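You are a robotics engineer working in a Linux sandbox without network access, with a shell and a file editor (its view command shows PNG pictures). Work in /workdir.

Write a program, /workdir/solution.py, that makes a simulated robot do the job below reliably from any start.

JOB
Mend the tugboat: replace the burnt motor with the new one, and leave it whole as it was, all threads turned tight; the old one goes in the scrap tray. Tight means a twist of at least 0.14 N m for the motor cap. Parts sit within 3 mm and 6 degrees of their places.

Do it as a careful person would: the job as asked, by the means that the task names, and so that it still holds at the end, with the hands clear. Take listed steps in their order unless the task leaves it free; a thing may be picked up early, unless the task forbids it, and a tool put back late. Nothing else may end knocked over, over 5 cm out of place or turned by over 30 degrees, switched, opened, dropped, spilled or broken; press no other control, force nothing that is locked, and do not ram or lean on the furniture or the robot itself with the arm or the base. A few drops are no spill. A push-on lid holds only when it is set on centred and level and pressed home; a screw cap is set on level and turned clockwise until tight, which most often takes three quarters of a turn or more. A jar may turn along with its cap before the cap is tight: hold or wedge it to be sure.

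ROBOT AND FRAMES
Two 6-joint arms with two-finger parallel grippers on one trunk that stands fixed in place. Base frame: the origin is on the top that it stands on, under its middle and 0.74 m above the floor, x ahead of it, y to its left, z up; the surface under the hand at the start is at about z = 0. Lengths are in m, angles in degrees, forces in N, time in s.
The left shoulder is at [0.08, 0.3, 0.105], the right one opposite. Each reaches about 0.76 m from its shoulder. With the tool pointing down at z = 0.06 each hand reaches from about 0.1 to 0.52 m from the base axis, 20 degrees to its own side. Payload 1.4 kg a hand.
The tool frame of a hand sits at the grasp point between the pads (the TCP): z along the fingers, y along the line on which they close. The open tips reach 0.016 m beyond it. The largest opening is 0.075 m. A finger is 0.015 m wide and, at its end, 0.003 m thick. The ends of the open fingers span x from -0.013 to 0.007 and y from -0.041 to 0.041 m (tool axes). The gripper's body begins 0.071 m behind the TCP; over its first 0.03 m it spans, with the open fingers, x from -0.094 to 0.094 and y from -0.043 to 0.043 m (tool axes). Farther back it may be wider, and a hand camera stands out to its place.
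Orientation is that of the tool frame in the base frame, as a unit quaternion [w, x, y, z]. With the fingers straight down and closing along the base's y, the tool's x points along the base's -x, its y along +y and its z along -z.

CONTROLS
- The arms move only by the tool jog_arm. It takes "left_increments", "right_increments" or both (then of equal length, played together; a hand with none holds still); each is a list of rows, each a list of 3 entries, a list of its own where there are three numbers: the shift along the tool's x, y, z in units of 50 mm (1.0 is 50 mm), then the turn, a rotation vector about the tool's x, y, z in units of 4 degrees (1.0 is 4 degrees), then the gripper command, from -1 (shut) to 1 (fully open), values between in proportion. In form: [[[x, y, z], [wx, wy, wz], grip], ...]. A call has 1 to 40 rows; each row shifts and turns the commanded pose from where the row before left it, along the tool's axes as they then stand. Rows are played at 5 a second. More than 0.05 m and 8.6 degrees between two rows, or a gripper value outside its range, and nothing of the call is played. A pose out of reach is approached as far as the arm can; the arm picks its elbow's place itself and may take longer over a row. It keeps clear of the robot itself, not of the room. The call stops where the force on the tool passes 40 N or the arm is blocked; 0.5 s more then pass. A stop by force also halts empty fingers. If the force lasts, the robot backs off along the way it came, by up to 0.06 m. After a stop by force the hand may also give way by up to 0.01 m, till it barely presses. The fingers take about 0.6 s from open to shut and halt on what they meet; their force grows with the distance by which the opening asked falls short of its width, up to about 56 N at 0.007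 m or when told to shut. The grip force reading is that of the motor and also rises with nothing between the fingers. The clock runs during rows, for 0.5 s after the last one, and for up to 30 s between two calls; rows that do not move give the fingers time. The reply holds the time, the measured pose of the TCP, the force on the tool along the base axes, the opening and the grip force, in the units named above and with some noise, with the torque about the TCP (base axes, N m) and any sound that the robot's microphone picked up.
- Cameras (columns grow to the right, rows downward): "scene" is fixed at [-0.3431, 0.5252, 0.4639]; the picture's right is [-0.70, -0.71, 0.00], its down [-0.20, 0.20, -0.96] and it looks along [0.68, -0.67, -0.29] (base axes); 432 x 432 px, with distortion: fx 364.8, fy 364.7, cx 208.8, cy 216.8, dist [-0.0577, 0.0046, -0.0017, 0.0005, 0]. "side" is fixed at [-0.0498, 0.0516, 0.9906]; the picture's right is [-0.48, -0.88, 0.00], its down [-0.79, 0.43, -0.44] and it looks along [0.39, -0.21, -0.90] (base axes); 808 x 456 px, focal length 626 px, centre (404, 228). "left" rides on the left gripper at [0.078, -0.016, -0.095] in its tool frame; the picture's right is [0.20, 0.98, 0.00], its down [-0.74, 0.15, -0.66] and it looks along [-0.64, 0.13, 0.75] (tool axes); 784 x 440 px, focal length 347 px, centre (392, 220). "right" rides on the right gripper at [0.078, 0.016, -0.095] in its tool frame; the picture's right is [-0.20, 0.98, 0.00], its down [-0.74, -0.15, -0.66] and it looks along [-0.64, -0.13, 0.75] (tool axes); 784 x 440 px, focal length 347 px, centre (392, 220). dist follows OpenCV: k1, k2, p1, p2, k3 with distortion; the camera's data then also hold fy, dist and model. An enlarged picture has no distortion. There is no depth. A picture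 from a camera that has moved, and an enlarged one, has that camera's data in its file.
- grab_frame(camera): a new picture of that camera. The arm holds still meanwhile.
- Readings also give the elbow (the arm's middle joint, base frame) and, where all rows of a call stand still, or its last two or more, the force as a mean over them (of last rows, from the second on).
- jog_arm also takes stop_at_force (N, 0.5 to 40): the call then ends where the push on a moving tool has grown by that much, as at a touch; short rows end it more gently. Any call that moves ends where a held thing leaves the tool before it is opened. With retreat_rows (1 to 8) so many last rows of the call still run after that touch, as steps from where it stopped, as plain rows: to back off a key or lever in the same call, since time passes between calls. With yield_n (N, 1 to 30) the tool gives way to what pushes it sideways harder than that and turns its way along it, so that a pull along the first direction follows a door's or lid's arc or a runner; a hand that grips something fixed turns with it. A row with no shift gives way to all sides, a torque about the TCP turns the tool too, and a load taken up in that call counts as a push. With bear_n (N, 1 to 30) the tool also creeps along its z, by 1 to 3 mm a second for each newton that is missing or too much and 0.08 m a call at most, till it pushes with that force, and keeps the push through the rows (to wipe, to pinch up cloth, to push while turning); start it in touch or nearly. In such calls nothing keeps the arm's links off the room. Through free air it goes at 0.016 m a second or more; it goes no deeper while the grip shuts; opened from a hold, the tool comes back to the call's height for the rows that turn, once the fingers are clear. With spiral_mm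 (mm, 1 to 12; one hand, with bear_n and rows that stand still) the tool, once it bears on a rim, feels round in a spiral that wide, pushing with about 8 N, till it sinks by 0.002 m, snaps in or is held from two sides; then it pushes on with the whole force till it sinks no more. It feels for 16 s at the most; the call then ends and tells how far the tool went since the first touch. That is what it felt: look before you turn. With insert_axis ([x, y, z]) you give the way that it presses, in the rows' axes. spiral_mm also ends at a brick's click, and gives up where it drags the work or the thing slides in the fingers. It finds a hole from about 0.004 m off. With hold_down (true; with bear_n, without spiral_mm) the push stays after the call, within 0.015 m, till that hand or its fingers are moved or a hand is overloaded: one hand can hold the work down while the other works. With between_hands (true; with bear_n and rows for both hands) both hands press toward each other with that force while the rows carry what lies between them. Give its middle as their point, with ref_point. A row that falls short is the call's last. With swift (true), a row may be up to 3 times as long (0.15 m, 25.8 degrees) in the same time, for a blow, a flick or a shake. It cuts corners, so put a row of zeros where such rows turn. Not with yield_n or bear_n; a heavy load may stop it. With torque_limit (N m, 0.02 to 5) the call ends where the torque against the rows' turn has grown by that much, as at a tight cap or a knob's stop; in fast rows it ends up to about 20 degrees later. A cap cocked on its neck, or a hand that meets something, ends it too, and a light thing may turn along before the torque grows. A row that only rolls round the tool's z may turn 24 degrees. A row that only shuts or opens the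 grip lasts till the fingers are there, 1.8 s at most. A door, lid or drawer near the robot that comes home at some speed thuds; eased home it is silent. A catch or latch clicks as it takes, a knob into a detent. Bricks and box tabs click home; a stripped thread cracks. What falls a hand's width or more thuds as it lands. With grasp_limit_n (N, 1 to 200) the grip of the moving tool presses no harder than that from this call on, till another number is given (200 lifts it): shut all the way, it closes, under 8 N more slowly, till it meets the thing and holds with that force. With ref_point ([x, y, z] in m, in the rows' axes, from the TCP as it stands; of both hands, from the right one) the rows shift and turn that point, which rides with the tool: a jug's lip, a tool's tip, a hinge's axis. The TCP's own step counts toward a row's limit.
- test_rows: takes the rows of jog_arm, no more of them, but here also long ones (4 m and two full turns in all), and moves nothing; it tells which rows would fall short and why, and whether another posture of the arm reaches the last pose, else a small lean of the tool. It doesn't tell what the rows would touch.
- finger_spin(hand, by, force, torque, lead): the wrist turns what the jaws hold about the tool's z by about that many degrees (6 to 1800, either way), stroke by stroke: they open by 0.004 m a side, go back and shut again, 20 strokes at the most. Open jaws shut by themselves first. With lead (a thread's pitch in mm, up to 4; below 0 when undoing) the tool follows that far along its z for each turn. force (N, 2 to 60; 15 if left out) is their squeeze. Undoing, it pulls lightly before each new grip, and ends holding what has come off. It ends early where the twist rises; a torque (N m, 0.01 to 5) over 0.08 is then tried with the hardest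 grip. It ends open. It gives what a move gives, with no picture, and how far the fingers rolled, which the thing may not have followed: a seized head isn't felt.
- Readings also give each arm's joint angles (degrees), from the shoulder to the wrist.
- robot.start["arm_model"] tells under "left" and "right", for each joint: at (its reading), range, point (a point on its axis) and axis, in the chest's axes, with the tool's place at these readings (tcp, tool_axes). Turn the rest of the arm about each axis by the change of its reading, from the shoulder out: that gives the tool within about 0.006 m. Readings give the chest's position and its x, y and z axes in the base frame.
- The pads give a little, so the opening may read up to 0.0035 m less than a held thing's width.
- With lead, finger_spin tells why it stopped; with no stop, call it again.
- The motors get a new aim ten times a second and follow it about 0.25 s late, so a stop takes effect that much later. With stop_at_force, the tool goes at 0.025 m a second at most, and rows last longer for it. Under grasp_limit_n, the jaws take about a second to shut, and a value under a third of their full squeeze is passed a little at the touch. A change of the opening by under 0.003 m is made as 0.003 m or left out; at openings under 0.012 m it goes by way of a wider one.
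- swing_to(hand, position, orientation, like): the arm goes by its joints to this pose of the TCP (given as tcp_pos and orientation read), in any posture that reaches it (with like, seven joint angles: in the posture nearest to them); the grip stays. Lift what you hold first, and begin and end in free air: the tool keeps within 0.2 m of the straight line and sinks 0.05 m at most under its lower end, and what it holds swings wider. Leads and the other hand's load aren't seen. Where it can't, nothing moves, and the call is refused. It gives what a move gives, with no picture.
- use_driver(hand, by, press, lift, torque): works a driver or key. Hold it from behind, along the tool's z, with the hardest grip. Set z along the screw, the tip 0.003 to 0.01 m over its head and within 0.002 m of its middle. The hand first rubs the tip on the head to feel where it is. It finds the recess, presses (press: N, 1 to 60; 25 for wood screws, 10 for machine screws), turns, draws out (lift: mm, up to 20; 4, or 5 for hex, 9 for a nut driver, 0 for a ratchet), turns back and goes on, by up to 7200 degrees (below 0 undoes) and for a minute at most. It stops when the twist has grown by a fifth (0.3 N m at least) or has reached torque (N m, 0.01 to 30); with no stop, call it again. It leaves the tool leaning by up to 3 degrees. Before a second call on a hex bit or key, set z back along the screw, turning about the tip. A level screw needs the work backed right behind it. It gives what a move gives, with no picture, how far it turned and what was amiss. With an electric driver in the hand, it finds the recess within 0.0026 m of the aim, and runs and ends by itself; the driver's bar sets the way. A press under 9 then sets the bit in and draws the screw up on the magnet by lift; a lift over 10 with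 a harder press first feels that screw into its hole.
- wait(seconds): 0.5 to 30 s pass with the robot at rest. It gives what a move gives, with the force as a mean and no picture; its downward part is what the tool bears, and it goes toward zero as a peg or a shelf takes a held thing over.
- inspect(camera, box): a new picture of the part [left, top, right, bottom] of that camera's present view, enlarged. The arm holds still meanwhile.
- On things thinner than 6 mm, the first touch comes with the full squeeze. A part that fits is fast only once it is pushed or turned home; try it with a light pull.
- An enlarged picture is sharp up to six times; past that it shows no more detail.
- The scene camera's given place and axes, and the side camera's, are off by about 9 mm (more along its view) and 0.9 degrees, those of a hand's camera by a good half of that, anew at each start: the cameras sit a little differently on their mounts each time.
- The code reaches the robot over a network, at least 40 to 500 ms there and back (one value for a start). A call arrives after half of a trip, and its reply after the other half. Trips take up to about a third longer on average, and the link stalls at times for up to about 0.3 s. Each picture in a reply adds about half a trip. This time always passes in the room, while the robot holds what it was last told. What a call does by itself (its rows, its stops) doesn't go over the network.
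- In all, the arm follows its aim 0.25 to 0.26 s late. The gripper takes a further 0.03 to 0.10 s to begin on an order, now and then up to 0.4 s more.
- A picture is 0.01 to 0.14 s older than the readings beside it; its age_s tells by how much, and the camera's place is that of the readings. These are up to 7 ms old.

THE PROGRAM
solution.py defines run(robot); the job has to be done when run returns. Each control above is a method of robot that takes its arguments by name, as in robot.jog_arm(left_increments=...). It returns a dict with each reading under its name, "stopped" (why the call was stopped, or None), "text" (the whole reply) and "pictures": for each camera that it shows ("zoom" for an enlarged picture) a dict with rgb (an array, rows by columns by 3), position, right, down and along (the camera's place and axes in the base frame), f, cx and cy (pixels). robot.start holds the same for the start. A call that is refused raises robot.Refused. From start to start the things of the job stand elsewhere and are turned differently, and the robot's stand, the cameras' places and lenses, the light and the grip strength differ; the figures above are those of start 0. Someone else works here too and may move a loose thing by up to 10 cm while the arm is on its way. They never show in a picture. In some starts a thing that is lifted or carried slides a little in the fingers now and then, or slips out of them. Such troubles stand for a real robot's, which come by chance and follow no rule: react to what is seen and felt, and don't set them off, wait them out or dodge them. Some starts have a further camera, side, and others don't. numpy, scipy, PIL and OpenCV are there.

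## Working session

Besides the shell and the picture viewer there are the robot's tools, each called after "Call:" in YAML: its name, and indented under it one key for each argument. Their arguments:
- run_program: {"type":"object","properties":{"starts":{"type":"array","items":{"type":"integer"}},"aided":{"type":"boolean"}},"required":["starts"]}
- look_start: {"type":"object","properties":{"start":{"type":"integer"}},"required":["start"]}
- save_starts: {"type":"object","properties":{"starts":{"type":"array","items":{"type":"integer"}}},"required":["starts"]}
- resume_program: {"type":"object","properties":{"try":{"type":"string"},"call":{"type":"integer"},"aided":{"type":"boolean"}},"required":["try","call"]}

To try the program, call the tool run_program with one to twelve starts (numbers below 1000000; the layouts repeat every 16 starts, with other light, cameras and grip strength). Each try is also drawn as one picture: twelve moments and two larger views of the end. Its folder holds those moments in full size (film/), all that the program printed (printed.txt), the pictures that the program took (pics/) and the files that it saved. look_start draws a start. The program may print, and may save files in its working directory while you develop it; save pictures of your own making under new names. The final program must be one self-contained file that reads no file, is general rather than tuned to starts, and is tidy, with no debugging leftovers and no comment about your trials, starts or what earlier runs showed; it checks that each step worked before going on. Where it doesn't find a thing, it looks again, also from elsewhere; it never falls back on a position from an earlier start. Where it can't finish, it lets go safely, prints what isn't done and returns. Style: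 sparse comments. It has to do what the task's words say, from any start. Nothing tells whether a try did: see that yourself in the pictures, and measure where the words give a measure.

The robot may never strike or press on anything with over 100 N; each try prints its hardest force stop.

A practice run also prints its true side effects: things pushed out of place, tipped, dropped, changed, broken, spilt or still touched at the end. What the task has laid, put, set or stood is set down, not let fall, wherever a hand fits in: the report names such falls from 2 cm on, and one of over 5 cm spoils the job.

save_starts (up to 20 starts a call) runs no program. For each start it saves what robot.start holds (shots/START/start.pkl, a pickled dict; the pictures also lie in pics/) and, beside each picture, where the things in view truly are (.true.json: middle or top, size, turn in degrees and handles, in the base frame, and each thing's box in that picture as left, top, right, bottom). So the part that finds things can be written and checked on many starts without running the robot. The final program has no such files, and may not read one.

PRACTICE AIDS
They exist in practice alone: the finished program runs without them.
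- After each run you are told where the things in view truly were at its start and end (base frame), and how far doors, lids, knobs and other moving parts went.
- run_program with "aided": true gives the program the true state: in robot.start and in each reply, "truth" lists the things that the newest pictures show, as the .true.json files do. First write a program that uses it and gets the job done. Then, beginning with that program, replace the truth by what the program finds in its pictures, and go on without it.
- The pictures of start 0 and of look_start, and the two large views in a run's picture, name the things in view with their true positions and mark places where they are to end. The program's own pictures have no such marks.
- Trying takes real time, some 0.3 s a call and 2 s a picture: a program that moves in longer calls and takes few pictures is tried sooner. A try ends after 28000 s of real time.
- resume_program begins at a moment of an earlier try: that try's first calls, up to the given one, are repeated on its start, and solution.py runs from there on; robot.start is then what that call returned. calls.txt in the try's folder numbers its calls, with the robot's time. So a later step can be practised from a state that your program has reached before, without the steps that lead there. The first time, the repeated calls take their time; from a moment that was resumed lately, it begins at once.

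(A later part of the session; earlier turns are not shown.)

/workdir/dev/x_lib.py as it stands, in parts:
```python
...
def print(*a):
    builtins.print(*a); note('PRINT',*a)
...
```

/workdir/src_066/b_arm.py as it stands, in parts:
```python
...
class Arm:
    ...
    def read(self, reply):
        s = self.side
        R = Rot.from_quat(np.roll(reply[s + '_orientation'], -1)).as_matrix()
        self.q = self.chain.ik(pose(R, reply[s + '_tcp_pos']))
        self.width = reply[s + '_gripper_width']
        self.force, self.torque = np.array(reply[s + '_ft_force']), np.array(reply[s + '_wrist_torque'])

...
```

Call:
run_program:
  starts: [196,197,198,199,200,201,202,203,204,205,206,207]

```text
start 196: the program ran to its end; ended at 792 s after 506 calls; force stops 0; side effects: none; picture: runs/068_start196/film.png
truly, at the start (base frame, m): new motor middle [0.169, 0.207, 0.018], turned 82.0 degrees; boat cabin middle [0.397, -0.01, 0.08], turned -90.0 degrees; scrap tray top [0.327, -0.195, 0.004], turned -90.0 degrees; drive link middle [0.424, 0.382, 0.017], turned -90.0 degrees; push pin middle [0.457, 0.381, 0.017], turned -90.0 degrees; drive motor middle [0.344, 0.38, 0.008], turned -94.0 degrees; link stand middle [0.437, 0.408, 0.009], turned -90.0 degrees; scrap tray middle [0.327, -0.195, 0.011], turned -90.0 degrees; drive cover middle [0.267, 0.34, 0.006], turned -87.0 degrees; drive link middle [0.424, 0.436, 0.017], turned -90.0 degrees; push pin middle [0.457, 0.435, 0.017], turned -90.0 degrees; drive motor middle [0.344, 0.44, 0.008], turned -84.0 degrees; motor stand middle [0.277, 0.15, 0.006], turned -90.0 degrees; drive cover middle [0.267, 0.43, 0.006], turned -94.0 degrees; leaflet middle [0.611, 0.058, 0.133],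 turned -88.0 degrees; leaflet middle [0.631, 0.58, 0.133], turned -90.0 degrees
truly, at the end (base frame, m): new motor middle [0.397, -0.01, 0.063], turned 170.0 degrees; motor cap middle [0.397, -0.01, 0.071], turned 128.0 degrees; boat cabin middle [0.397, -0.01, 0.08], turned -90.0 degrees; burnt motor middle [0.33, -0.196, 0.022], turned -150.0 degrees; scrap tray top [0.327, -0.195, 0.004], turned -90.0 degrees; drive cover middle [0.267, 0.34, 0.006], turned -87.0 degrees; drive cover middle [0.267, 0.43, 0.006], turned -94.0 degrees; scrap tray middle [0.327, -0.195, 0.011], turned -90.0 degrees; drive motor middle [0.344, 0.38, 0.008], turned -94.0 degrees; motor stand middle [0.277, 0.15, 0.006], turned -90.0 degrees; drive motor middle [0.344, 0.44, 0.008], turned -84.0 degrees; drive link middle [0.424, 0.382, 0.017], turned -90.0 degrees; drive link middle [0.424, 0.436, 0.017], turned -90.0 degrees; push pin middle [0.457, 0.381, 0.017], turned -90.0 degrees; link stand middle [0.437, 0.408, 0.009], turned -90.0 degrees; push pin middle [0.457, 0.435, 0.017], turned -90.0 degrees
The tugboat is mended.

start 197: the program ran to its end; ended at 766 s after 497 calls; force stops 0; side effects: none; picture: runs/068_start197/film.png
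truly, at the start (base frame, m): new motor middle [0.116, 0.103, 0.018], turned 30.0 degrees; boat cabin middle [0.347, 0.04, 0.08], turned -90.0 degrees; scrap tray top [0.277, -0.145, 0.004], turned -90.0 degrees; push pin middle [0.407, 0.431, 0.017], turned -90.0 degrees; drive link middle [0.374, 0.432, 0.017], turned -90.0 degrees; link stand middle [0.387, 0.458, 0.009], turned -90.0 degrees; drive motor middle [0.294, 0.43, 0.008], turned -94.0 degrees; push pin middle [0.407, 0.485, 0.017], turned -90.0 degrees; leaflet middle [0.536, 0.119, 0.133], turned -81.0 degrees; drive link middle [0.374, 0.486, 0.017], turned -90.0 degrees; scrap tray middle [0.277, -0.145, 0.011], turned -90.0 degrees; motor stand middle [0.227, 0.2, 0.006], turned -90.0 degrees; drive cover middle [0.217, 0.39, 0.006], turned -87.0 degrees; drive cover middle [0.217, 0.48, 0.006], turned -94.0 degrees; leaflet middle [0.581, 0.63, 0.133], turned -90.0 degrees
truly, at the end (base frame, m): new motor middle [0.347, 0.04, 0.063], turned 77.0 degrees; motor cap middle [0.347, 0.04, 0.071], turned -53.0 degrees; boat cabin middle [0.347, 0.04, 0.08], turned -90.0 degrees; burnt motor middle [0.285, -0.142, 0.022], turned -148.0 degrees; scrap tray top [0.277, -0.145, 0.004], turned -90.0 degrees; drive cover middle [0.217, 0.39, 0.006], turned -87.0 degrees; motor stand middle [0.227, 0.2, 0.006], turned -90.0 degrees; drive motor middle [0.294, 0.43, 0.008], turned -94.0 degrees; scrap tray middle [0.277, -0.145, 0.011], turned -90.0 degrees; drive cover middle [0.217, 0.48, 0.006], turned -94.0 degrees; link stand middle [0.387, 0.458, 0.009], turned -90.0 degrees; leaflet middle [0.536, 0.119, 0.133], turned -81.0 degrees
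Trying again: a pose is out of reach.
The tugboat is mended.

start 198: the program ran to its end; ended at 775 s after 385 calls; force stops 0; side effects: none; picture: runs/068_start198/film.png
truly, at the start (base frame, m): new motor middle [0.307, 0.181, 0.018], turned 24.0 degrees; boat cabin middle [0.297, -0.01, 0.08], turned -90.0 degrees; scrap tray top [0.227, -0.195, 0.004], turned -90.0 degrees; push pin middle [0.357, 0.381, 0.017], turned -90.0 degrees; scrap tray middle [0.227, -0.195, 0.011], turned -90.0 degrees; link stand middle [0.337, 0.408, 0.009], turned -90.0 degrees; push pin middle [0.357, 0.435, 0.017], turned -90.0 degrees; drive link middle [0.324, 0.436, 0.017], turned -90.0 degrees; leaflet middle [0.482, -0.136, 0.133], turned -100.0 degrees; drive cover middle [0.167, 0.34, 0.006], turned -87.0 degrees; motor stand middle [0.177, 0.15, 0.006], turned -90.0 degrees; drive cover middle [0.167, 0.43, 0.006], turned -94.0 degrees; leaflet middle [0.531, 0.58, 0.133], turned -90.0 degrees
truly, at the end (base frame, m): new motor middle [0.297, -0.01, 0.063], turned -52.0 degrees; motor cap middle [0.297, -0.01, 0.071], turned -52.0 degrees; boat cabin middle [0.297, -0.01, 0.08], turned -90.0 degrees; burnt motor middle [0.231, -0.196, 0.022], turned -164.0 degrees; scrap tray top [0.228, -0.194, 0.004], turned -90.0 degrees; drive cover middle [0.167, 0.34, 0.006], turned -87.0 degrees; scrap tray middle [0.228, -0.194, 0.011], turned -90.0 degrees; drive cover middle [0.167, 0.43, 0.006], turned -94.0 degrees; link stand middle [0.337, 0.408, 0.009], turned -90.0 degrees; motor stand middle [0.177, 0.15, 0.006], turned -90.0 degrees; leaflet middle [0.482, -0.136, 0.133], turned -100.0 degrees; leaflet middle [0.531, 0.58,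 0.133], turned -90.0 degrees
The tugboat is mended.

start 199: the program ran to its end; ended at 885 s after 400 calls; force stops 0; side effects: none; picture: runs/068_start199/film.png
truly, at the start (base frame, m): new motor middle [0.391, 0.028, 0.012], turned 91.0 degrees; boat cabin middle [0.297, 0.04, 0.08], turned -90.0 degrees; scrap tray top [0.227, -0.145, 0.004], turned -90.0 degrees; push pin middle [0.357, 0.431, 0.017], turned -90.0 degrees; drive link middle [0.324, 0.432, 0.017], turned -90.0 degrees; link stand middle [0.337, 0.458, 0.009], turned -90.0 degrees; push pin middle [0.357, 0.485, 0.017], turned -90.0 degrees; drive link middle [0.324, 0.486, 0.017], turned -90.0 degrees; drive motor middle [0.244, 0.43, 0.008], turned -94.0 degrees; scrap tray middle [0.227, -0.145, 0.011], turned -90.0 degrees; leaflet middle [0.508, 0.057, 0.133], turned -94.0 degrees; motor stand middle [0.177, 0.2, 0.006], turned -90.0 degrees; drive cover middle [0.167, 0.39, 0.006], turned -87.0 degrees; leaflet middle [0.531, 0.63, 0.133], turned -90.0 degrees
truly, at the end (base frame, m): new motor middle [0.297, 0.04, 0.063], turned 110.0 degrees; motor cap middle [0.297, 0.04, 0.071], turned -37.0 degrees; boat cabin middle [0.297, 0.04, 0.08], turned -90.0 degrees; burnt motor middle [0.231, -0.142, 0.022], turned -151.0 degrees; scrap tray top [0.227, -0.145, 0.004], turned -90.0 degrees; drive cover middle [0.167, 0.39, 0.006], turned -87.0 degrees; motor stand middle [0.177, 0.2, 0.006], turned -90.0 degrees; drive motor middle [0.244, 0.43, 0.008], turned -94.0 degrees; drive link middle [0.324, 0.432, 0.017], turned -90.0 degrees; scrap tray middle [0.227, -0.145, 0.011], turned -90.0 degrees; push pin middle [0.357, 0.431, 0.017], turned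 -90.0 degrees; link stand middle [0.337, 0.458, 0.009], turned -90.0 degrees; leaflet middle [0.511, 0.057, 0.133], turned -93.0 degrees
The tugboat is mended.

start 200: the program ran to its end; ended at 814 s after 412 calls; force stops 0; side effects: none; picture: runs/068_start200/film.png
truly, at the start (base frame, m): new motor middle [0.082, 0.009, 0.018], turned 37.0 degrees; boat cabin middle [0.247, 0.04, 0.08], turned -90.0 degrees; scrap tray top [0.177, -0.145, 0.004], turned -90.0 degrees; push pin middle [0.307, 0.431, 0.017], turned -90.0 degrees; drive link middle [0.274, 0.432, 0.017], turned -90.0 degrees; link stand middle [0.287, 0.458, 0.009], turned -90.0 degrees; drive motor middle [0.194, 0.43, 0.008], turned -94.0 degrees; scrap tray middle [0.177, -0.145, 0.011], turned -90.0 degrees; leaflet middle [0.485, -0.01, 0.133], turned -87.0 degrees; drive motor middle [0.194, 0.49, 0.008], turned -84.0 degrees; motor stand middle [0.127, 0.2, 0.006], turned -90.0 degrees; drive cover middle [0.117, 0.39, 0.006], turned -87.0 degrees; leaflet middle [0.481, 0.63, 0.133], turned -90.0 degrees; drive cover middle [0.117, 0.48, 0.006], turned -94.0 degrees
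truly, at the end (base frame, m): new motor middle [0.247, 0.04, 0.063], turned 6.0 degrees; motor cap middle [0.247, 0.04, 0.071], turned -23.0 degrees; boat cabin middle [0.247, 0.04, 0.08], turned -90.0 degrees; burnt motor middle [0.173, -0.144, 0.022], turned -90.0 degrees; scrap tray top [0.177, -0.145, 0.004], turned -90.0 degrees; drive link middle [0.274, 0.432, 0.017], turned -90.0 degrees; drive motor middle [0.194, 0.43, 0.008], turned -94.0 degrees; drive cover middle [0.117, 0.39, 0.006], turned -87.0 degrees; push pin middle [0.307, 0.431, 0.017], turned -90.0 degrees; motor stand middle [0.127, 0.2, 0.006], turned -90.0 degrees; link stand middle [0.287, 0.458, 0.009], turned -90.0 degrees; scrap tray middle [0.177, -0.145, 0.011], turned -90.0 degrees; drive motor middle [0.194, 0.49, 0.008], turned -84.0 degrees; drive cover middle [0.117, 0.48, 0.006], turned -94.0 degrees; leaflet middle [0.485, -0.01, 0.133], turned -87.0 degrees; leaflet middle [0.481, 0.63, 0.133], turned -90.0 degrees
The tugboat is mended.

start 201: the program ran to its end; ended at 645 s after 379 calls; force stops 0; side effects: none; picture: runs/068_start201/film.png
truly, at the start (base frame, m): new motor middle [0.278, 0.133, 0.018], turned 121.0 degrees; boat cabin middle [0.347, 0.04, 0.08], turned -90.0 degrees; scrap tray top [0.277, -0.145, 0.004], turned -90.0 degrees; push pin middle [0.407, 0.431, 0.017], turned -90.0 degrees; drive link middle [0.374, 0.432, 0.017], turned -90.0 degrees; link stand middle [0.387, 0.458, 0.009], turned -90.0 degrees; push pin middle [0.407, 0.485, 0.017], turned -90.0 degrees; drive link middle [0.374, 0.486, 0.017], turned -90.0 degrees; motor stand middle [0.227, 0.2, 0.006], turned -90.0 degrees; scrap tray middle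 [0.277, -0.145, 0.011], turned -90.0 degrees; drive cover middle [0.217, 0.39, 0.006], turned -87.0 degrees; drive motor middle [0.294, 0.49, 0.008], turned -84.0 degrees; leaflet middle [0.554, 0.078, 0.133], turned -90.0 degrees; drive cover middle [0.217, 0.48, 0.006], turned -94.0 degrees; leaflet middle [0.581, 0.63, 0.133], turned -90.0 degrees
truly, at the end (base frame, m): new motor middle [0.347, 0.04, 0.063], turned 120.0 degrees; motor cap middle [0.347, 0.04, 0.071], turned -53.0 degrees; boat cabin middle [0.347, 0.04, 0.08], turned -90.0 degrees; burnt motor middle [0.282, -0.143, 0.022], turned -149.0 degrees; scrap tray top [0.277, -0.145, 0.004], turned -90.0 degrees; drive cover middle [0.217, 0.39, 0.006], turned -87.0 degrees; motor stand middle [0.227, 0.2, 0.006], turned -90.0 degrees; scrap tray middle [0.277, -0.145, 0.011], turned -90.0 degrees; drive cover middle [0.217, 0.48, 0.006], turned -94.0 degrees; drive motor middle [0.294, 0.49, 0.008], turned -84.0 degrees; drive link middle [0.374, 0.486, 0.017], turned -90.0 degrees; link stand middle [0.387, 0.458, 0.009], turned -90.0 degrees; leaflet middle [0.554, 0.078, 0.133], turned -90.0 degrees
The tugboat is mended.

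start 202: the program ran to its end; ended at 729 s after 382 calls; force stops 0; side effects: none; picture: runs/068_start202/film.png
truly, at the start (base frame, m): new motor middle [0.355, 0.186, 0.012], turned 174.0 degrees; boat cabin middle [0.347, 0.04, 0.08], turned -90.0 degrees; scrap tray top [0.277, -0.145, 0.004], turned -90.0 degrees; push pin middle [0.407, 0.431, 0.017], turned -90.0 degrees; drive link middle [0.374, 0.432, 0.017], turned -90.0 degrees; link stand middle [0.387, 0.458, 0.009], turned -90.0 degrees; leaflet middle [0.53, 0.133, 0.133], turned -90.0 degrees; drive motor middle [0.294, 0.43, 0.008], turned -94.0 degrees; push pin middle [0.407, 0.485, 0.017], turned -90.0 degrees; drive link middle [0.374, 0.486, 0.017], turned -90.0 degrees; scrap tray middle [0.277, -0.145, 0.011], turned -90.0 degrees; motor stand middle [0.227, 0.2, 0.006], turned -90.0 degrees; drive cover middle [0.217, 0.39, 0.006], turned -87.0 degrees; drive motor middle [0.294, 0.49, 0.008], turned -84.0 degrees; drive cover middle [0.217, 0.48, 0.006], turned -94.0 degrees; leaflet middle [0.581, 0.63, 0.133], turned -90.0 degrees
truly, at the end (base frame, m): new motor middle [0.347, 0.04, 0.063], turned 96.0 degrees; motor cap middle [0.347, 0.04, 0.071], turned -68.0 degrees; boat cabin middle [0.347, 0.04, 0.08], turned -90.0 degrees; burnt motor middle [0.284, -0.144, 0.022], turned -149.0 degrees; scrap tray top [0.28, -0.143, 0.004], turned -90.0 degrees; drive cover middle [0.217, 0.39, 0.006], turned -87.0 degrees; motor stand middle [0.227, 0.2, 0.006], turned -90.0 degrees; drive motor middle [0.294, 0.43, 0.008], turned -94.0 degrees; scrap tray middle [0.28, -0.143, 0.011], turned -90.0 degrees; drive cover middle [0.217, 0.48, 0.006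], turned -94.0 degrees; drive link middle [0.374, 0.432, 0.017], turned -90.0 degrees; drive motor middle [0.294, 0.49, 0.008], turned -84.0 degrees; push pin middle [0.407, 0.431, 0.017], turned -90.0 degrees; drive link middle [0.374, 0.486, 0.017], turned -90.0 degrees; link stand middle [0.387, 0.458, 0.009], turned -90.0 degrees; leaflet middle [0.53, 0.133, 0.133], turned -90.0 degrees
The tugboat is mended.

start 203: the program ran to its end; ended at 559 s after 273 calls; force stops 0; side effects: none; picture: runs/068_start203/film.png
truly, at the start (base frame, m): new motor middle [0.375, 0.164, 0.018], turned -129.0 degrees; boat cabin middle [0.397, -0.01, 0.08], turned -90.0 degrees; scrap tray top [0.327, -0.195, 0.004], turned -90.0 degrees; drive link middle [0.424, 0.382, 0.017], turned -90.0 degrees; push pin middle [0.457, 0.381, 0.017], turned -90.0 degrees; drive motor middle [0.344, 0.38, 0.008], turned -94.0 degrees; link stand middle [0.437, 0.408, 0.009], turned -90.0 degrees; scrap tray middle [0.327, -0.195, 0.011], turned -90.0 degrees; drive link middle [0.424, 0.436, 0.017], turned -90.0 degrees; drive cover middle [0.267, 0.34, 0.006], turned -87.0 degrees; push pin middle [0.457, 0.435, 0.017], turned -90.0 degrees; drive motor middle [0.344, 0.44, 0.008], turned -84.0 degrees; motor stand middle [0.277, 0.15, 0.006], turned -90.0 degrees; drive cover middle [0.267, 0.43, 0.006], turned -94.0 degrees; leaflet middle [0.602, -0.085, 0.133], turned -91.0 degrees; leaflet middle [0.631, 0.58, 0.133], turned -90.0 degrees
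truly, at the end (base frame, m): new motor middle [0.515, 0.211, 0.012], turned -41.0 degrees; motor cap middle [0.249, -0.081, 0.015], turned -78.0 degrees; boat cabin middle [0.437, -0.188, 0.036], turned -150.0 degrees; burnt motor middle [0.333, -0.196, 0.022], turned -136.0 degrees; scrap tray top [0.331, -0.194, 0.004], turned -90.0 degrees; drive cover middle [0.267, 0.34, 0.006], turned -87.0 degrees; scrap tray middle [0.331, -0.194, 0.011], turned -90.0 degrees; drive cover middle [0.267, 0.43, 0.006], turned -94.0 degrees; motor stand middle [0.277, 0.15, 0.006], turned -90.0 degrees; drive motor middle [0.344, 0.44, 0.008], turned -84.0 degrees; drive link middle [0.424, 0.382, 0.017], turned -90.0 degrees; link stand middle [0.437, 0.408, 0.009], turned -90.0 degrees; leaflet middle [0.602, -0.085, 0.133], turned -91.0 degrees
Trying again: the new motor slipped out of the fingers.
Trying again: no grasp was found for the new motor.
Trying again: no grasp was found for the new motor.
Trying again: no grasp was found for the new motor.
Trying again: no grasp was found for the new motor.
Trying again: no grasp was found for the new motor.
Trying again: no grasp was found for the new motor.
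Trying again: no grasp was found for the new motor.
Trying again: no grasp was found for the new motor.
Trying again: no grasp was found for the new motor.
Trying again: no grasp was found for the new motor.
Trying again: no grasp was found for the new motor.
Trying again: no grasp was found for the new motor.
Trying again: no grasp was found for the new motor.
Trying again: no grasp was found for the new motor.
Trying again: no grasp was found for the new motor.
Trying again: no grasp was found for the new motor.
Trying again: no grasp was found for the new motor.
Trying again: no grasp was found for the new motor.
Trying again: no grasp was found for the new motor.
Stopped: the new motor gave too much trouble. Not done: put the new motor in; screw the cap on tight; put the cabin back.

start 204: the program ran to its end; ended at 797 s after 481 calls; force stops 0; side effects: none; picture: runs/068_start204/film.png
truly, at the start (base frame, m): new motor middle [0.215, 0.01, 0.018], turned 7.0 degrees; boat cabin middle [0.397, 0.09, 0.08], turned -90.0 degrees; scrap tray top [0.327, -0.095, 0.004], turned -90.0 degrees; motor stand middle [0.277, 0.25, 0.006], turned -90.0 degrees; drive link middle [0.424, 0.482, 0.017], turned -90.0 degrees; push pin middle [0.457, 0.481, 0.017], turned -90.0 degrees; drive motor middle [0.344, 0.48, 0.008], turned -94.0 degrees; drive cover middle [0.267, 0.44, 0.006], turned -87.0 degrees; scrap tray middle [0.327, -0.095, 0.011], turned -90.0 degrees; link stand middle [0.437, 0.508, 0.009], turned -90.0 degrees; drive link middle [0.424, 0.536, 0.017], turned -90.0 degrees; push pin middle [0.457, 0.535, 0.017], turned -90.0 degrees; drive motor middle [0.344, 0.54, 0.008], turned -84.0 degrees; drive cover middle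 [0.267, 0.53, 0.006], turned -94.0 degrees; leaflet middle [0.596, 0.045, 0.133], turned -95.0 degrees; leaflet middle [0.631, 0.68, 0.133], turned -90.0 degrees
truly, at the end (base frame, m): new motor middle [0.397, 0.09, 0.063], turned -36.0 degrees; motor cap middle [0.397, 0.09, 0.071], turned -6.0 degrees; boat cabin middle [0.397, 0.09, 0.08], turned -90.0 degrees; burnt motor middle [0.333, -0.095, 0.022], turned -150.0 degrees; scrap tray top [0.329, -0.094, 0.004], turned -90.0 degrees; motor stand middle [0.277, 0.25, 0.006], turned -90.0 degrees; drive cover middle [0.267, 0.44, 0.006], turned -87.0 degrees; drive motor middle [0.344, 0.48, 0.008], turned -94.0 degrees; drive cover middle [0.267, 0.53, 0.006], turned -94.0 degrees; scrap tray middle [0.329, -0.094, 0.011], turned -90.0 degrees; drive link middle [0.424, 0.482, 0.017], turned -90.0 degrees; drive motor middle [0.344, 0.54, 0.008], turned -84.0 degrees; link stand middle [0.437, 0.508, 0.009], turned -90.0 degrees; drive link middle [0.424, 0.536, 0.017], turned -90.0 degrees
The tugboat is mended.

start 205: the program ran to its end; ended at 818 s after 456 calls; force stops 0; side effects: none; picture: runs/068_start205/film.png
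truly, at the start (base frame, m): new motor middle [0.301, 0.113, 0.012], turned 92.0 degrees; boat cabin middle [0.397, 0.09, 0.08], turned -90.0 degrees; scrap tray top [0.327, -0.095, 0.004], turned -90.0 degrees; motor stand middle [0.277, 0.25, 0.006], turned -90.0 degrees; drive link middle [0.424, 0.482, 0.017], turned -90.0 degrees; push pin middle [0.457, 0.481, 0.017], turned -90.0 degrees; drive motor middle [0.344, 0.48, 0.008], turned -94.0 degrees; drive cover middle [0.267, 0.44, 0.006], turned -87.0 degrees; leaflet middle [0.607, 0.167, 0.133], turned -94.0 degrees; scrap tray middle [0.327, -0.095, 0.011], turned -90.0 degrees; link stand middle [0.437, 0.508, 0.009], turned -90.0 degrees; drive link middle [0.424, 0.536, 0.017], turned -90.0 degrees; push pin middle [0.457, 0.535, 0.017], turned -90.0 degrees; drive motor middle [0.344, 0.54, 0.008], turned -84.0 degrees; drive cover middle [0.267, 0.53, 0.006], turned -94.0 degrees; leaflet middle [0.631, 0.68, 0.133], turned -90.0 degrees
truly, at the end (base frame, m): new motor middle [0.397, 0.09, 0.063], turned -35.0 degrees; motor cap middle [0.397, 0.09, 0.071], turned -127.0 degrees; boat cabin middle [0.397, 0.09, 0.08], turned -89.0 degrees; burnt motor middle [0.334, -0.092, 0.022], turned -149.0 degrees; scrap tray top [0.327, -0.095, 0.004], turned -90.0 degrees; motor stand middle [0.277, 0.25, 0.006], turned -90.0 degrees; drive cover middle [0.267, 0.44, 0.006], turned -87.0 degrees; drive motor middle [0.344, 0.48, 0.008], turned -94.0 degrees; scrap tray middle [0.327, -0.095, 0.011], turned -90.0 degrees; drive cover middle [0.267, 0.53, 0.006], turned -94.0 degrees; drive link middle [0.424, 0.482, 0.017], turned -90.0 degrees; drive motor middle [0.344, 0.54, 0.008], turned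 -84.0 degrees; link stand middle [0.437, 0.508, 0.009], turned -90.0 degrees; drive link middle [0.424, 0.536, 0.017], turned -90.0 degrees; leaflet middle [0.607, 0.167, 0.133], turned -94.0 degrees
Trying again: something is in the way.
The tugboat is mended.

start 206: the program ran to its end; ended at 687 s after 421 calls; force stops 0; side effects: none; picture: runs/068_start206/film.png
truly, at the start (base frame, m): new motor middle [0.211, -0.148, 0.012], turned 101.0 degrees; boat cabin middle [0.297, -0.11, 0.08], turned -90.0 degrees; scrap tray top [0.227, -0.295, 0.004], turned -90.0 degrees; push pin middle [0.357, 0.281, 0.017], turned -90.0 degrees; push pin middle [0.357, 0.335, 0.017], turned -90.0 degrees; drive link middle [0.324, 0.282, 0.017], turned -90.0 degrees; link stand middle [0.337, 0.308, 0.009], turned -90.0 degrees; drive link middle [0.324, 0.336, 0.017], turned -90.0 degrees; drive motor middle [0.244, 0.28, 0.008], turned -94.0 degrees; drive motor middle [0.244, 0.34, 0.008], turned -84.0 degrees; leaflet middle [0.511, -0.12, 0.133], turned -88.0 degrees; scrap tray middle [0.227, -0.295, 0.011], turned -90.0 degrees; leaflet middle [0.531, 0.48, 0.133], turned -90.0 degrees; drive cover middle [0.167, 0.33, 0.006], turned -94.0 degrees; drive cover middle [0.167, 0.24, 0.006], turned -87.0 degrees; motor stand middle [0.177, 0.05, 0.006], turned -90.0 degrees
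truly, at the end (base frame, m): new motor middle [0.297, -0.11, 0.063], turned -71.0 degrees; motor cap middle [0.297, -0.11, 0.071], turned -36.0 degrees; boat cabin middle [0.297, -0.11, 0.08], turned -90.0 degrees; burnt motor middle [0.229, -0.298, 0.022], turned -179.0 degrees; scrap tray top [0.227, -0.295, 0.004], turned -90.0 degrees; drive motor middle [0.244, 0.28, 0.008], turned -94.0 degrees; drive motor middle [0.244, 0.34, 0.008], turned -84.0 degrees; drive cover middle [0.167, 0.33, 0.006], turned -94.0 degrees; scrap tray middle [0.227, -0.295, 0.011], turned -90.0 degrees; drive cover middle [0.167, 0.24, 0.006], turned -87.0 degrees; drive link middle [0.324, 0.282, 0.017], turned -90.0 degrees; drive link middle [0.324, 0.336, 0.017], turned -90.0 degrees; push pin middle [0.357, 0.281, 0.017], turned -90.0 degrees; link stand middle [0.337, 0.308, 0.009], turned -90.0 degrees; push pin middle [0.357, 0.335, 0.017], turned -90.0 degrees; motor stand middle [0.177, 0.05, 0.006], turned -90.0 degrees
The tugboat is mended.

start 207: the program ran to its end; ended at 729 s after 472 calls; force stops 0; side effects: none; picture: runs/068_start207/film.png
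truly, at the start (base frame, m): new motor middle [0.281, 0.055, 0.018], turned -50.0 degrees; boat cabin middle [0.397, 0.09, 0.08], turned -90.0 degrees; scrap tray top [0.327, -0.095, 0.004], turned -90.0 degrees; motor stand middle [0.277, 0.25, 0.006], turned -90.0 degrees; drive link middle [0.424, 0.482, 0.017], turned -90.0 degrees; push pin middle [0.457, 0.481, 0.017], turned -90.0 degrees; drive motor middle [0.344, 0.48, 0.008], turned -94.0 degrees; scrap tray middle [0.327, -0.095, 0.011], turned -90.0 degrees; link stand middle [0.437, 0.508, 0.009], turned -90.0 degrees; drive link middle [0.424, 0.536, 0.017], turned -90.0 degrees; push pin middle [0.457, 0.535, 0.017], turned -90.0 degrees; drive cover middle [0.267, 0.53, 0.006], turned -94.0 degrees; leaflet middle [0.615, -0.048, 0.133], turned -91.0 degrees; leaflet middle [0.631, 0.68, 0.133], turned -90.0 degrees
truly, at the end (base frame, m): new motor middle [0.397, 0.09, 0.063], turned -37.0 degrees; motor cap middle [0.397, 0.09, 0.071], turned -7.0 degrees; boat cabin middle [0.397, 0.09, 0.08], turned -90.0 degrees; burnt motor middle [0.331, -0.094, 0.022], turned -119.0 degrees; scrap tray top [0.327, -0.095, 0.004], turned -90.0 degrees; motor stand middle [0.277, 0.25, 0.006], turned -90.0 degrees; drive cover middle [0.267, 0.53, 0.006], turned -94.0 degrees; scrap tray middle [0.327, -0.095, 0.011], turned -90.0 degrees
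Trying again: the burnt motor is not where it was.
The tugboat is mended.
```

View /workdir/runs/068_start203/film.png

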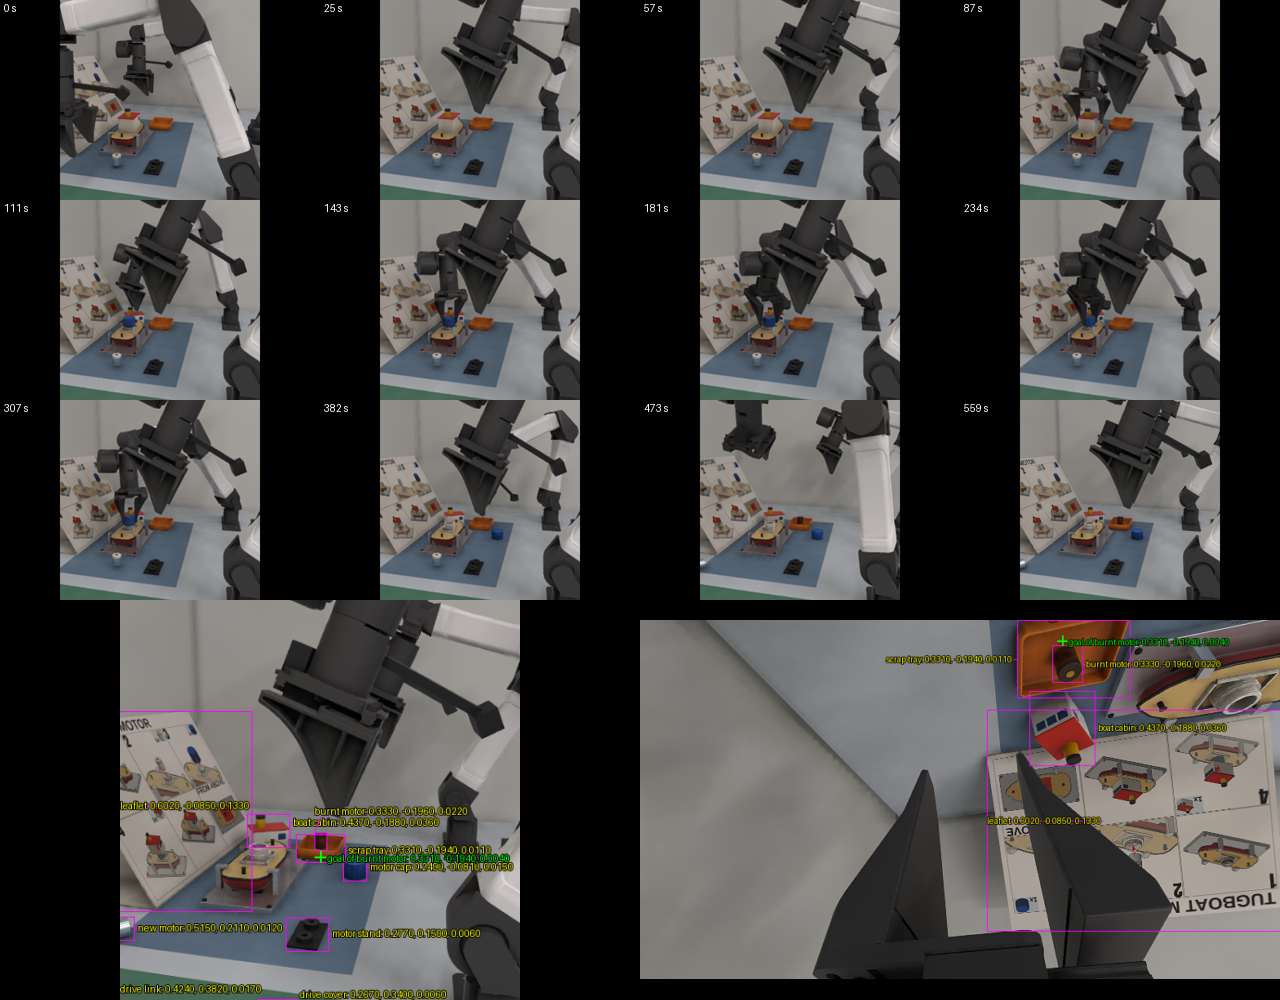

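```bash
cd /workdir; cp solution.py final_068.py; cp -r src src_068; ls runs/068_start203 runs/068_start203/pics | tail -30; tail -75 runs/068_start203/calls.txt | cut -c1-200; cat dev/at.sh dev/mk.sh; cat dev/dbg.py
```

```text
234_right.json
234_right.png
235_zoom.json
235_zoom.png
241_zoom.json
241_zoom.png
245_zoom.json
245_zoom.png
248_zoom.json
248_zoom.png
250_zoom.json
250_zoom.png
252_zoom.json
252_zoom.png
254_zoom.json
254_zoom.png
256_zoom.json
256_zoom.png
258_zoom.json
258_zoom.png
260_zoom.json
260_zoom.png
262_zoom.json
262_zoom.png
266_zoom.json
266_zoom.png
271_left.json
271_left.png
272_zoom.json
272_zoom.png
199 382.8 s inspect
200 384.9 s jog_arm
201 386.6 s jog_arm
202 387.8 s jog_arm
203 389.1 s jog_arm
204 391.4 s jog_arm
205 391.6 s inspect
206 393.4 s jog_arm
207 396.8 s jog_arm
208 401.2 s jog_arm
209 401.4 s inspect
210 403.6 s jog_arm
211 403.8 s inspect
212 406.1 s jog_arm
213 406.3 s inspect
214 408.4 s jog_arm
215 408.6 s inspect
216 410.8 s jog_arm
217 411.0 s inspect
218 413.1 s jog_arm
219 413.3 s inspect
220 415.4 s jog_arm
221 415.6 s inspect
222 417.8 s jog_arm
223 418.0 s inspect
224 420.1 s jog_arm
225 420.3 s inspect
226 422.6 s jog_arm
227 425.0 s jog_arm
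228 425.2 s inspect
229 428.9 s jog_arm
230 430.4 s jog_arm
231 432.7 s jog_arm
232 439.8 s jog_arm
233 440.0 s grab_frame
234 441.9 s inspect
235 446.4 s jog_arm
236 448.7 s jog_arm
237 453.4 s jog_arm
238 455.1 s jog_arm
239 459.9 s jog_arm
240 461.4 s jog_arm
241 466.2 s jog_arm
242 467.7 s jog_arm
243 472.7 s jog_arm
244 474.3 s jog_arm
245 478.9 s jog_arm
246 480.4 s jog_arm
247 484.0 s jog_arm
248 485.5 s jog_arm
249 490.3 s jog_arm
250 492.0 s jog_arm
251 496.6 s jog_arm
252 497.6 s jog_arm
253 501.6 s jog_arm
254 502.5 s jog_arm
255 507.2 s jog_arm
256 508.1 s jog_arm
257 513.1 s jog_arm
258 514.0 s jog_arm
259 518.8 s jog_arm
260 519.8 s jog_arm
261 524.7 s jog_arm
262 525.6 s jog_arm
263 530.5 s jog_arm
264 531.4 s jog_arm
265 536.2 s jog_arm
266 537.2 s jog_arm
267 541.6 s jog_arm
268 542.6 s jog_arm
269 547.0 s jog_arm
270 548.0 s jog_arm
271 552.7 s jog_arm
272 554.2 s jog_arm
273 558.8 s jog_arm
#!/bin/bash
# at.sh run call snippetfile : dev solution that restores the logged state at that picture call and runs the snippet
cd /workdir; dev/mk.sh; cat >> solution.py <<EOF
def run(robot):
    global _G
    import glob
    g=_G=Spy(robot); R='/workdir/runs/$1'
    d=pickle.load(open(sorted(glob.glob(R+'/state*.pkl'))[-1],'rb')); g.start['arm_model']=d['model']
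    g.start['pictures']=pickle.load(open('/workdir/shots/1/start.pkl','rb'))['pictures']
    log=pickle.load(open(R+'/log.pkl','rb')); N=$2
    g.start.update([l['r'] for l in log if l['n']<=N and 'left_tcp_pos' in l['r']][-1],pictures=g.start['pictures'])
    self=g.job=_Job(g); restore(self,d); restore(self,[l['state'] for l in log if l['n']==N][0]); arm=self.busy
    def show(tag):
        self.watch(arm,part); t=[v for k,v in g.truth.items() if part.name in k][0]
        print(tag,round(part.height*1e3,1),apply(inv(self.boat.T),part.T[:3,3])[:2]*1e3,arm.force,t['centre'],t['tilt'])
$(sed 's/^/    /' $3)
    pickle.dump(g.log,open('log.pkl','wb'))
EOF
python3 -m py_compile solution.py
#!/bin/bash
# usage: mk.sh [last step count] [resume state file]
cd /workdir; { cat src/[a-y]_*.py dev/x_lib.py; echo "LAST=${1:-9}"; echo "RESUME='${2:-}'"; } > solution.py; python3 -m py_compile solution.py
import json,pickle,glob,os,time,warnings
KEEP=[]; QUIET=False
def note(*a,keep=None):
    if keep is not None: KEEP.append(keep); del KEEP[:-30]
    elif not QUIET: print(*a)
for _n in sorted(glob.glob('/workdir/src/[a-y]_*.py')): exec(compile(open(_n).read(),_n,'exec'))
from PIL import Image
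np.set_printoptions(precision=2,suppress=True,linewidth=200,legacy='1.25')
warnings.simplefilter('ignore')
def load_run(d):
    d=d if os.path.isdir(d) else '/workdir/runs/'+d
    log=pickle.load(open(d+'/log.pkl','rb'))
    files=sorted((f for f in glob.glob(d+'/pics/*.png') if not os.path.basename(f).startswith('000')),key=lambda f:int(os.path.basename(f).split('_')[0]))
    n=sum(len(l['r']['pictures']) for l in log); files=files[-n:]
    out=[];last=None;k=0
    for l in log:
        if 'left_tcp_pos' in l['r']: last=l['r']
        for c,p in l['r']['pictures'].items():
            p=dict(p); p['file']=files[k]; k+=1
            out.append((l,last,p))
    return log,out
def rgb(p): return np.array(Image.open(p['file']).convert('RGB'))
def paint(view,scale=1):
    o=(np.clip(view.img/np.percentile(view.img,99),0,1)**0.8*255).astype('uint8')
    return cv2.resize(o,None,fx=scale,fy=scale,interpolation=cv2.INTER_CUBIC)
def draw(k,width=None):
    fit,view,outline,good=k; scale=(width or view.size[0])/view.size[0]; o=paint(view,scale)
    for p,g in zip(view.pixels(apply(fit.T,outline.points)),good):
        cv2.circle(o,tuple(((p+0.5)*scale*16-8).astype(int)),16,(0,255,0) if g else (255,0,255),-1,cv2.LINE_AA,4)
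    return o
def wire(o,view,scene,scale=1,col=(0,255,255)):
    for s,T in scene:
        P=apply(T,s.v)
        if P[:,2].min()<0.001: continue
        hull=cv2.convexHull(((view.pixels(P)+0.5)*scale-0.5).astype('f4'))
        cv2.polylines(o,[(hull*16).astype('i4')],True,col,1,cv2.LINE_AA,4)
def sheet(ims,cols,out='/tmp/a.png'):
    h=max(i.shape[0] for i in ims);w=max(i.shape[1] for i in ims)
    M=np.zeros((h*((len(ims)+cols-1)//cols),w*cols,3),'uint8')
    for k,i in enumerate(ims): M[h*(k//cols):h*(k//cols)+i.shape[0],w*(k%cols):w*(k%cols)+i.shape[1]]=i
    Image.fromarray(M).save(out)
def truth(n):
    out={}
    for f in glob.glob(f'/workdir/shots/{n}/pics/*.true.json'):
        for t in json.load(open(f))['things']: out[t['name']]=t
    return out
class Fake:
    def __init__(s,start): s.start=start; s.Refused=Exception
def restore(j,d):
    every=j.things+j.arms; at=lambda i: None if i is None else every[i]
    for a,x in zip(j.arms,d['arms']): a.__dict__.update(x); a.load=at(x['load'])
    for t,(on,local,last) in zip(j.things,d['things']): t.on,t.local,t.last=at(on),local,last
    j.doubt,j.busy,j.fixtures=d['doubt'],at(d['busy']),[(Solid(v*1000),T) for v,T in d['fixtures']]
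    j.boat.model=j.boat.hull if d.get('open',j.cabin.on is not j.boat or j.old.on is not j.boat) else Boat().model
    if 'seen' in d: j.chart.seen,j.chart.bare=d['seen'],d['bare']
def job_of(run):
    st=pickle.load(open('/workdir/shots/1/start.pkl','rb'))
    fs=sorted(glob.glob(f'/workdir/runs/{run}/state*.pkl'),key=lambda f:int(f.split('state')[-1][:-4]))
    d=pickle.load(open(fs[-1],'rb')); st['arm_model']=d['model']
    j=Job(Fake(st)); restore(j,d); return j
def at_call(j,pics,n,but=()):
    l,last,p=[x for x in pics if x[0]['n']==n][0]
    restore(j,l['state']); arm=[a for a in j.arms if a.side==l['kw']['camera']][0]
    view=View(np.float32(rgb(p))*arm.gain,p['f'],np.array([p['cx'],p['cy']])-0.5)
    return arm,view
def plot(series,w=520,h=380,title=''):
    o=np.full((h,w,3),255,'uint8'); X=np.concatenate([s[0] for s in series]); Y=np.concatenate([s[1] for s in series])
    x0,x1,y0,y1=X.min(),X.max()+1e-9,Y.min(),Y.max()+1e-9
    px=lambda x,y:(int(35+(x-x0)/(x1-x0)*(w-45)),int(h-20-(y-y0)/(y1-y0)*(h-40)))
    for lo,hi,ax in((x0,x1,0),(y0,y1,1)):
        st=10**np.floor(np.log10((hi-lo)/3)); st*=5 if (hi-lo)/st>20 else 2 if (hi-lo)/st>10 else 1
        for t in np.arange(np.ceil(lo/st),hi/st)*st:
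            a,b=(px(t,y0),px(t,y1)) if ax==0 else (px(x0,t),px(x1,t)); cv2.line(o,a,b,(220,220,220),1)
            cv2.putText(o,f'{t:.3g}',(a[0]-10,h-5) if ax==0 else (0,a[1]+4),0,0.35,(0,0,0),1,cv2.LINE_AA)
    for k,s in enumerate(series):
        col=[(0,0,200),(220,0,0),(0,150,0),(200,120,0),(150,0,150),(0,150,150)][k%6]; P=[px(x,y) for x,y in zip(*s[:2])]
        for p in P: cv2.circle(o,p,2,col,-1,cv2.LINE_AA)
        if len(s)>2: cv2.polylines(o,[np.array(P)],False,col,1,cv2.LINE_AA)
    cv2.putText(o,title,(45,14),0,0.5,(0,0,0),1,cv2.LINE_AA); return o
```

```bash
cd /workdir; dev/mk.sh; cat dev/x_lib.py; cat shots/*/pics/000_scene.true.json | python3 -c "
import sys,re
s=sys.stdin.read()
for m in list(re.finditer(r'\{[^{}]*leaflet[^{}]*\}',s))[:4]: print(' '.join(m.group(0).split()))"
```

```text
import pickle, time, builtins, traceback, warnings, copy
np.set_printoptions(precision=2,suppress=True,linewidth=220,legacy='1.25')
_f=open('out.txt','w'); _G=None
def note(*a,keep=None):
    if a and isinstance(a[0],str) and a[0] in('seated','stroked','insert','set','clasp','measure') and _G.truth:
        key='cap' if a[0]=='stroked' else a[1]; t=[v for k,v in _G.truth.items() if key in k]
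        if t: a+=('TRUE',t[0]['n'],t[0].get('centre'),t[0].get('tilt'),t[0].get('foot_top_z'))
    if keep is None: builtins.print(f'[{_G.n}]' if _G else '',*a,file=_f,flush=True)
    if a and a[0]=='STEP': _G.save(a[1])
def print(*a):
    builtins.print(*a); note('PRINT',*a)
class Spy:
    def __init__(s, robot):
        s.robot=robot; s.start=dict(robot.start); s.Refused=robot.Refused; s.log=[]; s.n=0; s.job=None; s.truth={}; s.t0=time.time()
    def state(s):
        j=s.job; ix=lambda o: None if o is None else (j.things+j.arms).index(o)
        return dict(arms=[{k:(ix(v) if k=='load' else copy.copy(v)) for k,v in a.__dict__.items() if k not in('robot','chain','glimpses')} for a in j.arms],
            things=[(ix(t.on),t.local,t.last) for t in j.things],doubt=j.doubt.copy(),open=j.boat.model is j.boat.hull,busy=ix(j.busy),fixtures=[(f.v,T) for f,T in j.fixtures])
    def save(s,name):
        pickle.dump(dict(s.state(),seen=s.job.chart.seen,bare=s.job.chart.bare,step=name,model=s.start['arm_model']),open(f'state{s.n}.pkl','wb'))
        note('real',round(time.time()-s.t0),'cpu',round(time.process_time()))
    def __getattr__(s,name):
        def call(**kw):
            t=time.time(); r=getattr(s.robot,name)(**kw); s.n+=1
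            d={k:v for k,v in r.items() if k!='pictures'}
            d['pictures']={c:{k:v for k,v in p.items() if k!='rgb'} for c,p in (r.get('pictures') or {}).items()}
            s.log.append(dict(n=s.n,name=name,kw=kw,r=d,real=time.time()-t,state=s.state() if d['pictures'] and s.job else None))
            for t in r.get('truth') or []: s.truth[t['name']]=dict(t,n=s.n)
            if 'left_tcp_pos' in r:
                extra=[l for l in r['text'].split('\n') if not l.startswith(('left_','right_','chest','time','right joints','left joints'))]
                if r['stopped'] or 'heard' in r['text'] or 'short' in r['text']: note('  robot:',' | '.join(extra)[:300])
            return r
        return call
def restore(j,d):
    every=j.things+j.arms; at=lambda i: None if i is None else every[i]
    for a,x in zip(j.arms,d['arms']): a.__dict__.update(x); a.load=at(x['load'])
    for t,(on,local,last) in zip(j.things,d['things']): t.on,t.local,t.last=at(on),local,last
    j.doubt,j.busy,j.fixtures=d['doubt'],at(d['busy']),[(Solid(v*1000),T) for v,T in d['fixtures']]
    j.boat.model=j.boat.hull if d.get('open',j.cabin.on is not j.boat or j.old.on is not j.boat) else Boat().model
    if 'seen' in d: j.chart.seen,j.chart.bare=d['seen'],d['bare']
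_run,_Job=run,Job
class Job(_Job):
    def __init__(s,g):
        d=pickle.load(open('/workdir/runs/'+RESUME,'rb')) if RESUME else None
        if d: g.start['arm_model']=d['model']; g.start['pictures']=pickle.load(open('/workdir/shots/1/start.pkl','rb'))['pictures']
        super().__init__(g); g.job=s; s.first=None
        if d: restore(s,d); s.first=d['step']
    def steps(s):
        L=super().steps(); names=[n for n,_ in L]
        return L[names.index(s.first) if s.first else 0:LAST]
def run(robot):
    global _G
    g=_G=Spy(robot)
    try: _run(g)
    except Exception: print(traceback.format_exc())
    g.save('end'); pickle.dump(g.log,open('log.pkl','wb'))
{"name": "leaflet", "centre": [0.507, -0.14, 0.133], "size": [0.42, 0.193, 0.265], "yaw": -86.0, "tilt": 0, "foot_top_z": [0.0, 0.265], "box": [103, 169, 231, 290]}
{"name": "leaflet", "centre": [0.531, 0.43, 0.133], "size": [0.42, 0.193, 0.265], "yaw": -90.0, "tilt": 0, "foot_top_z": [0.0, 0.265], "box": [-20, 198, 75, 341]}
{"name": "leaflet", "centre": [0.531, 0.48, 0.133], "size": [0.42, 0.193, 0.265], "yaw": -90.0, "tilt": 0, "foot_top_z": [0.0, 0.265], "box": [-18, 241, 48, 427]}
{"name": "leaflet", "centre": [0.516, -0.015, 0.133], "size": [0.42, 0.193, 0.265], "yaw": -92.0, "tilt": 0, "foot_top_z": [0.0, 0.265], "box": [-15, 158, 119, 328]}
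```

Call:
run_program:
  starts: [203]

```text
start 203: the program ran to its end; ended at 804 s after 494 calls; force stops 0; side effects: none; picture: runs/069_start203/film.png
truly, at the start (base frame, m): new motor middle [0.375, 0.164, 0.018], turned -129.0 degrees; boat cabin middle [0.397, -0.01, 0.08], turned -90.0 degrees; scrap tray top [0.327, -0.195, 0.004], turned -90.0 degrees; drive link middle [0.424, 0.382, 0.017], turned -90.0 degrees; push pin middle [0.457, 0.381, 0.017], turned -90.0 degrees; drive motor middle [0.344, 0.38, 0.008], turned -94.0 degrees; link stand middle [0.437, 0.408, 0.009], turned -90.0 degrees; scrap tray middle [0.327, -0.195, 0.011], turned -90.0 degrees; drive link middle [0.424, 0.436, 0.017], turned -90.0 degrees; drive cover middle [0.267, 0.34, 0.006], turned -87.0 degrees; push pin middle [0.457, 0.435, 0.017], turned -90.0 degrees; drive motor middle [0.344, 0.44, 0.008], turned -84.0 degrees; motor stand middle [0.277, 0.15, 0.006], turned -90.0 degrees; drive cover middle [0.267, 0.43, 0.006], turned -94.0 degrees; leaflet middle [0.602, -0.085, 0.133], turned -91.0 degrees; leaflet middle [0.631, 0.58, 0.133], turned -90.0 degrees
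truly, at the end (base frame, m): new motor middle [0.397, -0.01, 0.063], turned -141.0 degrees; motor cap middle [0.397, -0.01, 0.072], turned 171.0 degrees; boat cabin middle [0.397, -0.01, 0.08], turned -90.0 degrees; burnt motor middle [0.333, -0.194, 0.022], turned -136.0 degrees; scrap tray top [0.329, -0.195, 0.004], turned -90.0 degrees; drive cover middle [0.267, 0.34, 0.006], turned -87.0 degrees; drive cover middle [0.267, 0.43, 0.006], turned -94.0 degrees; scrap tray middle [0.329, -0.195, 0.011], turned -90.0 degrees; motor stand middle [0.277, 0.15, 0.006], turned -90.0 degrees; drive motor middle [0.344, 0.44, 0.008], turned -84.0 degrees; drive link middle [0.424, 0.382, 0.017], turned -90.0 degrees; link stand middle [0.437, 0.408, 0.009], turned -90.0 degrees
The tugboat is mended.
```

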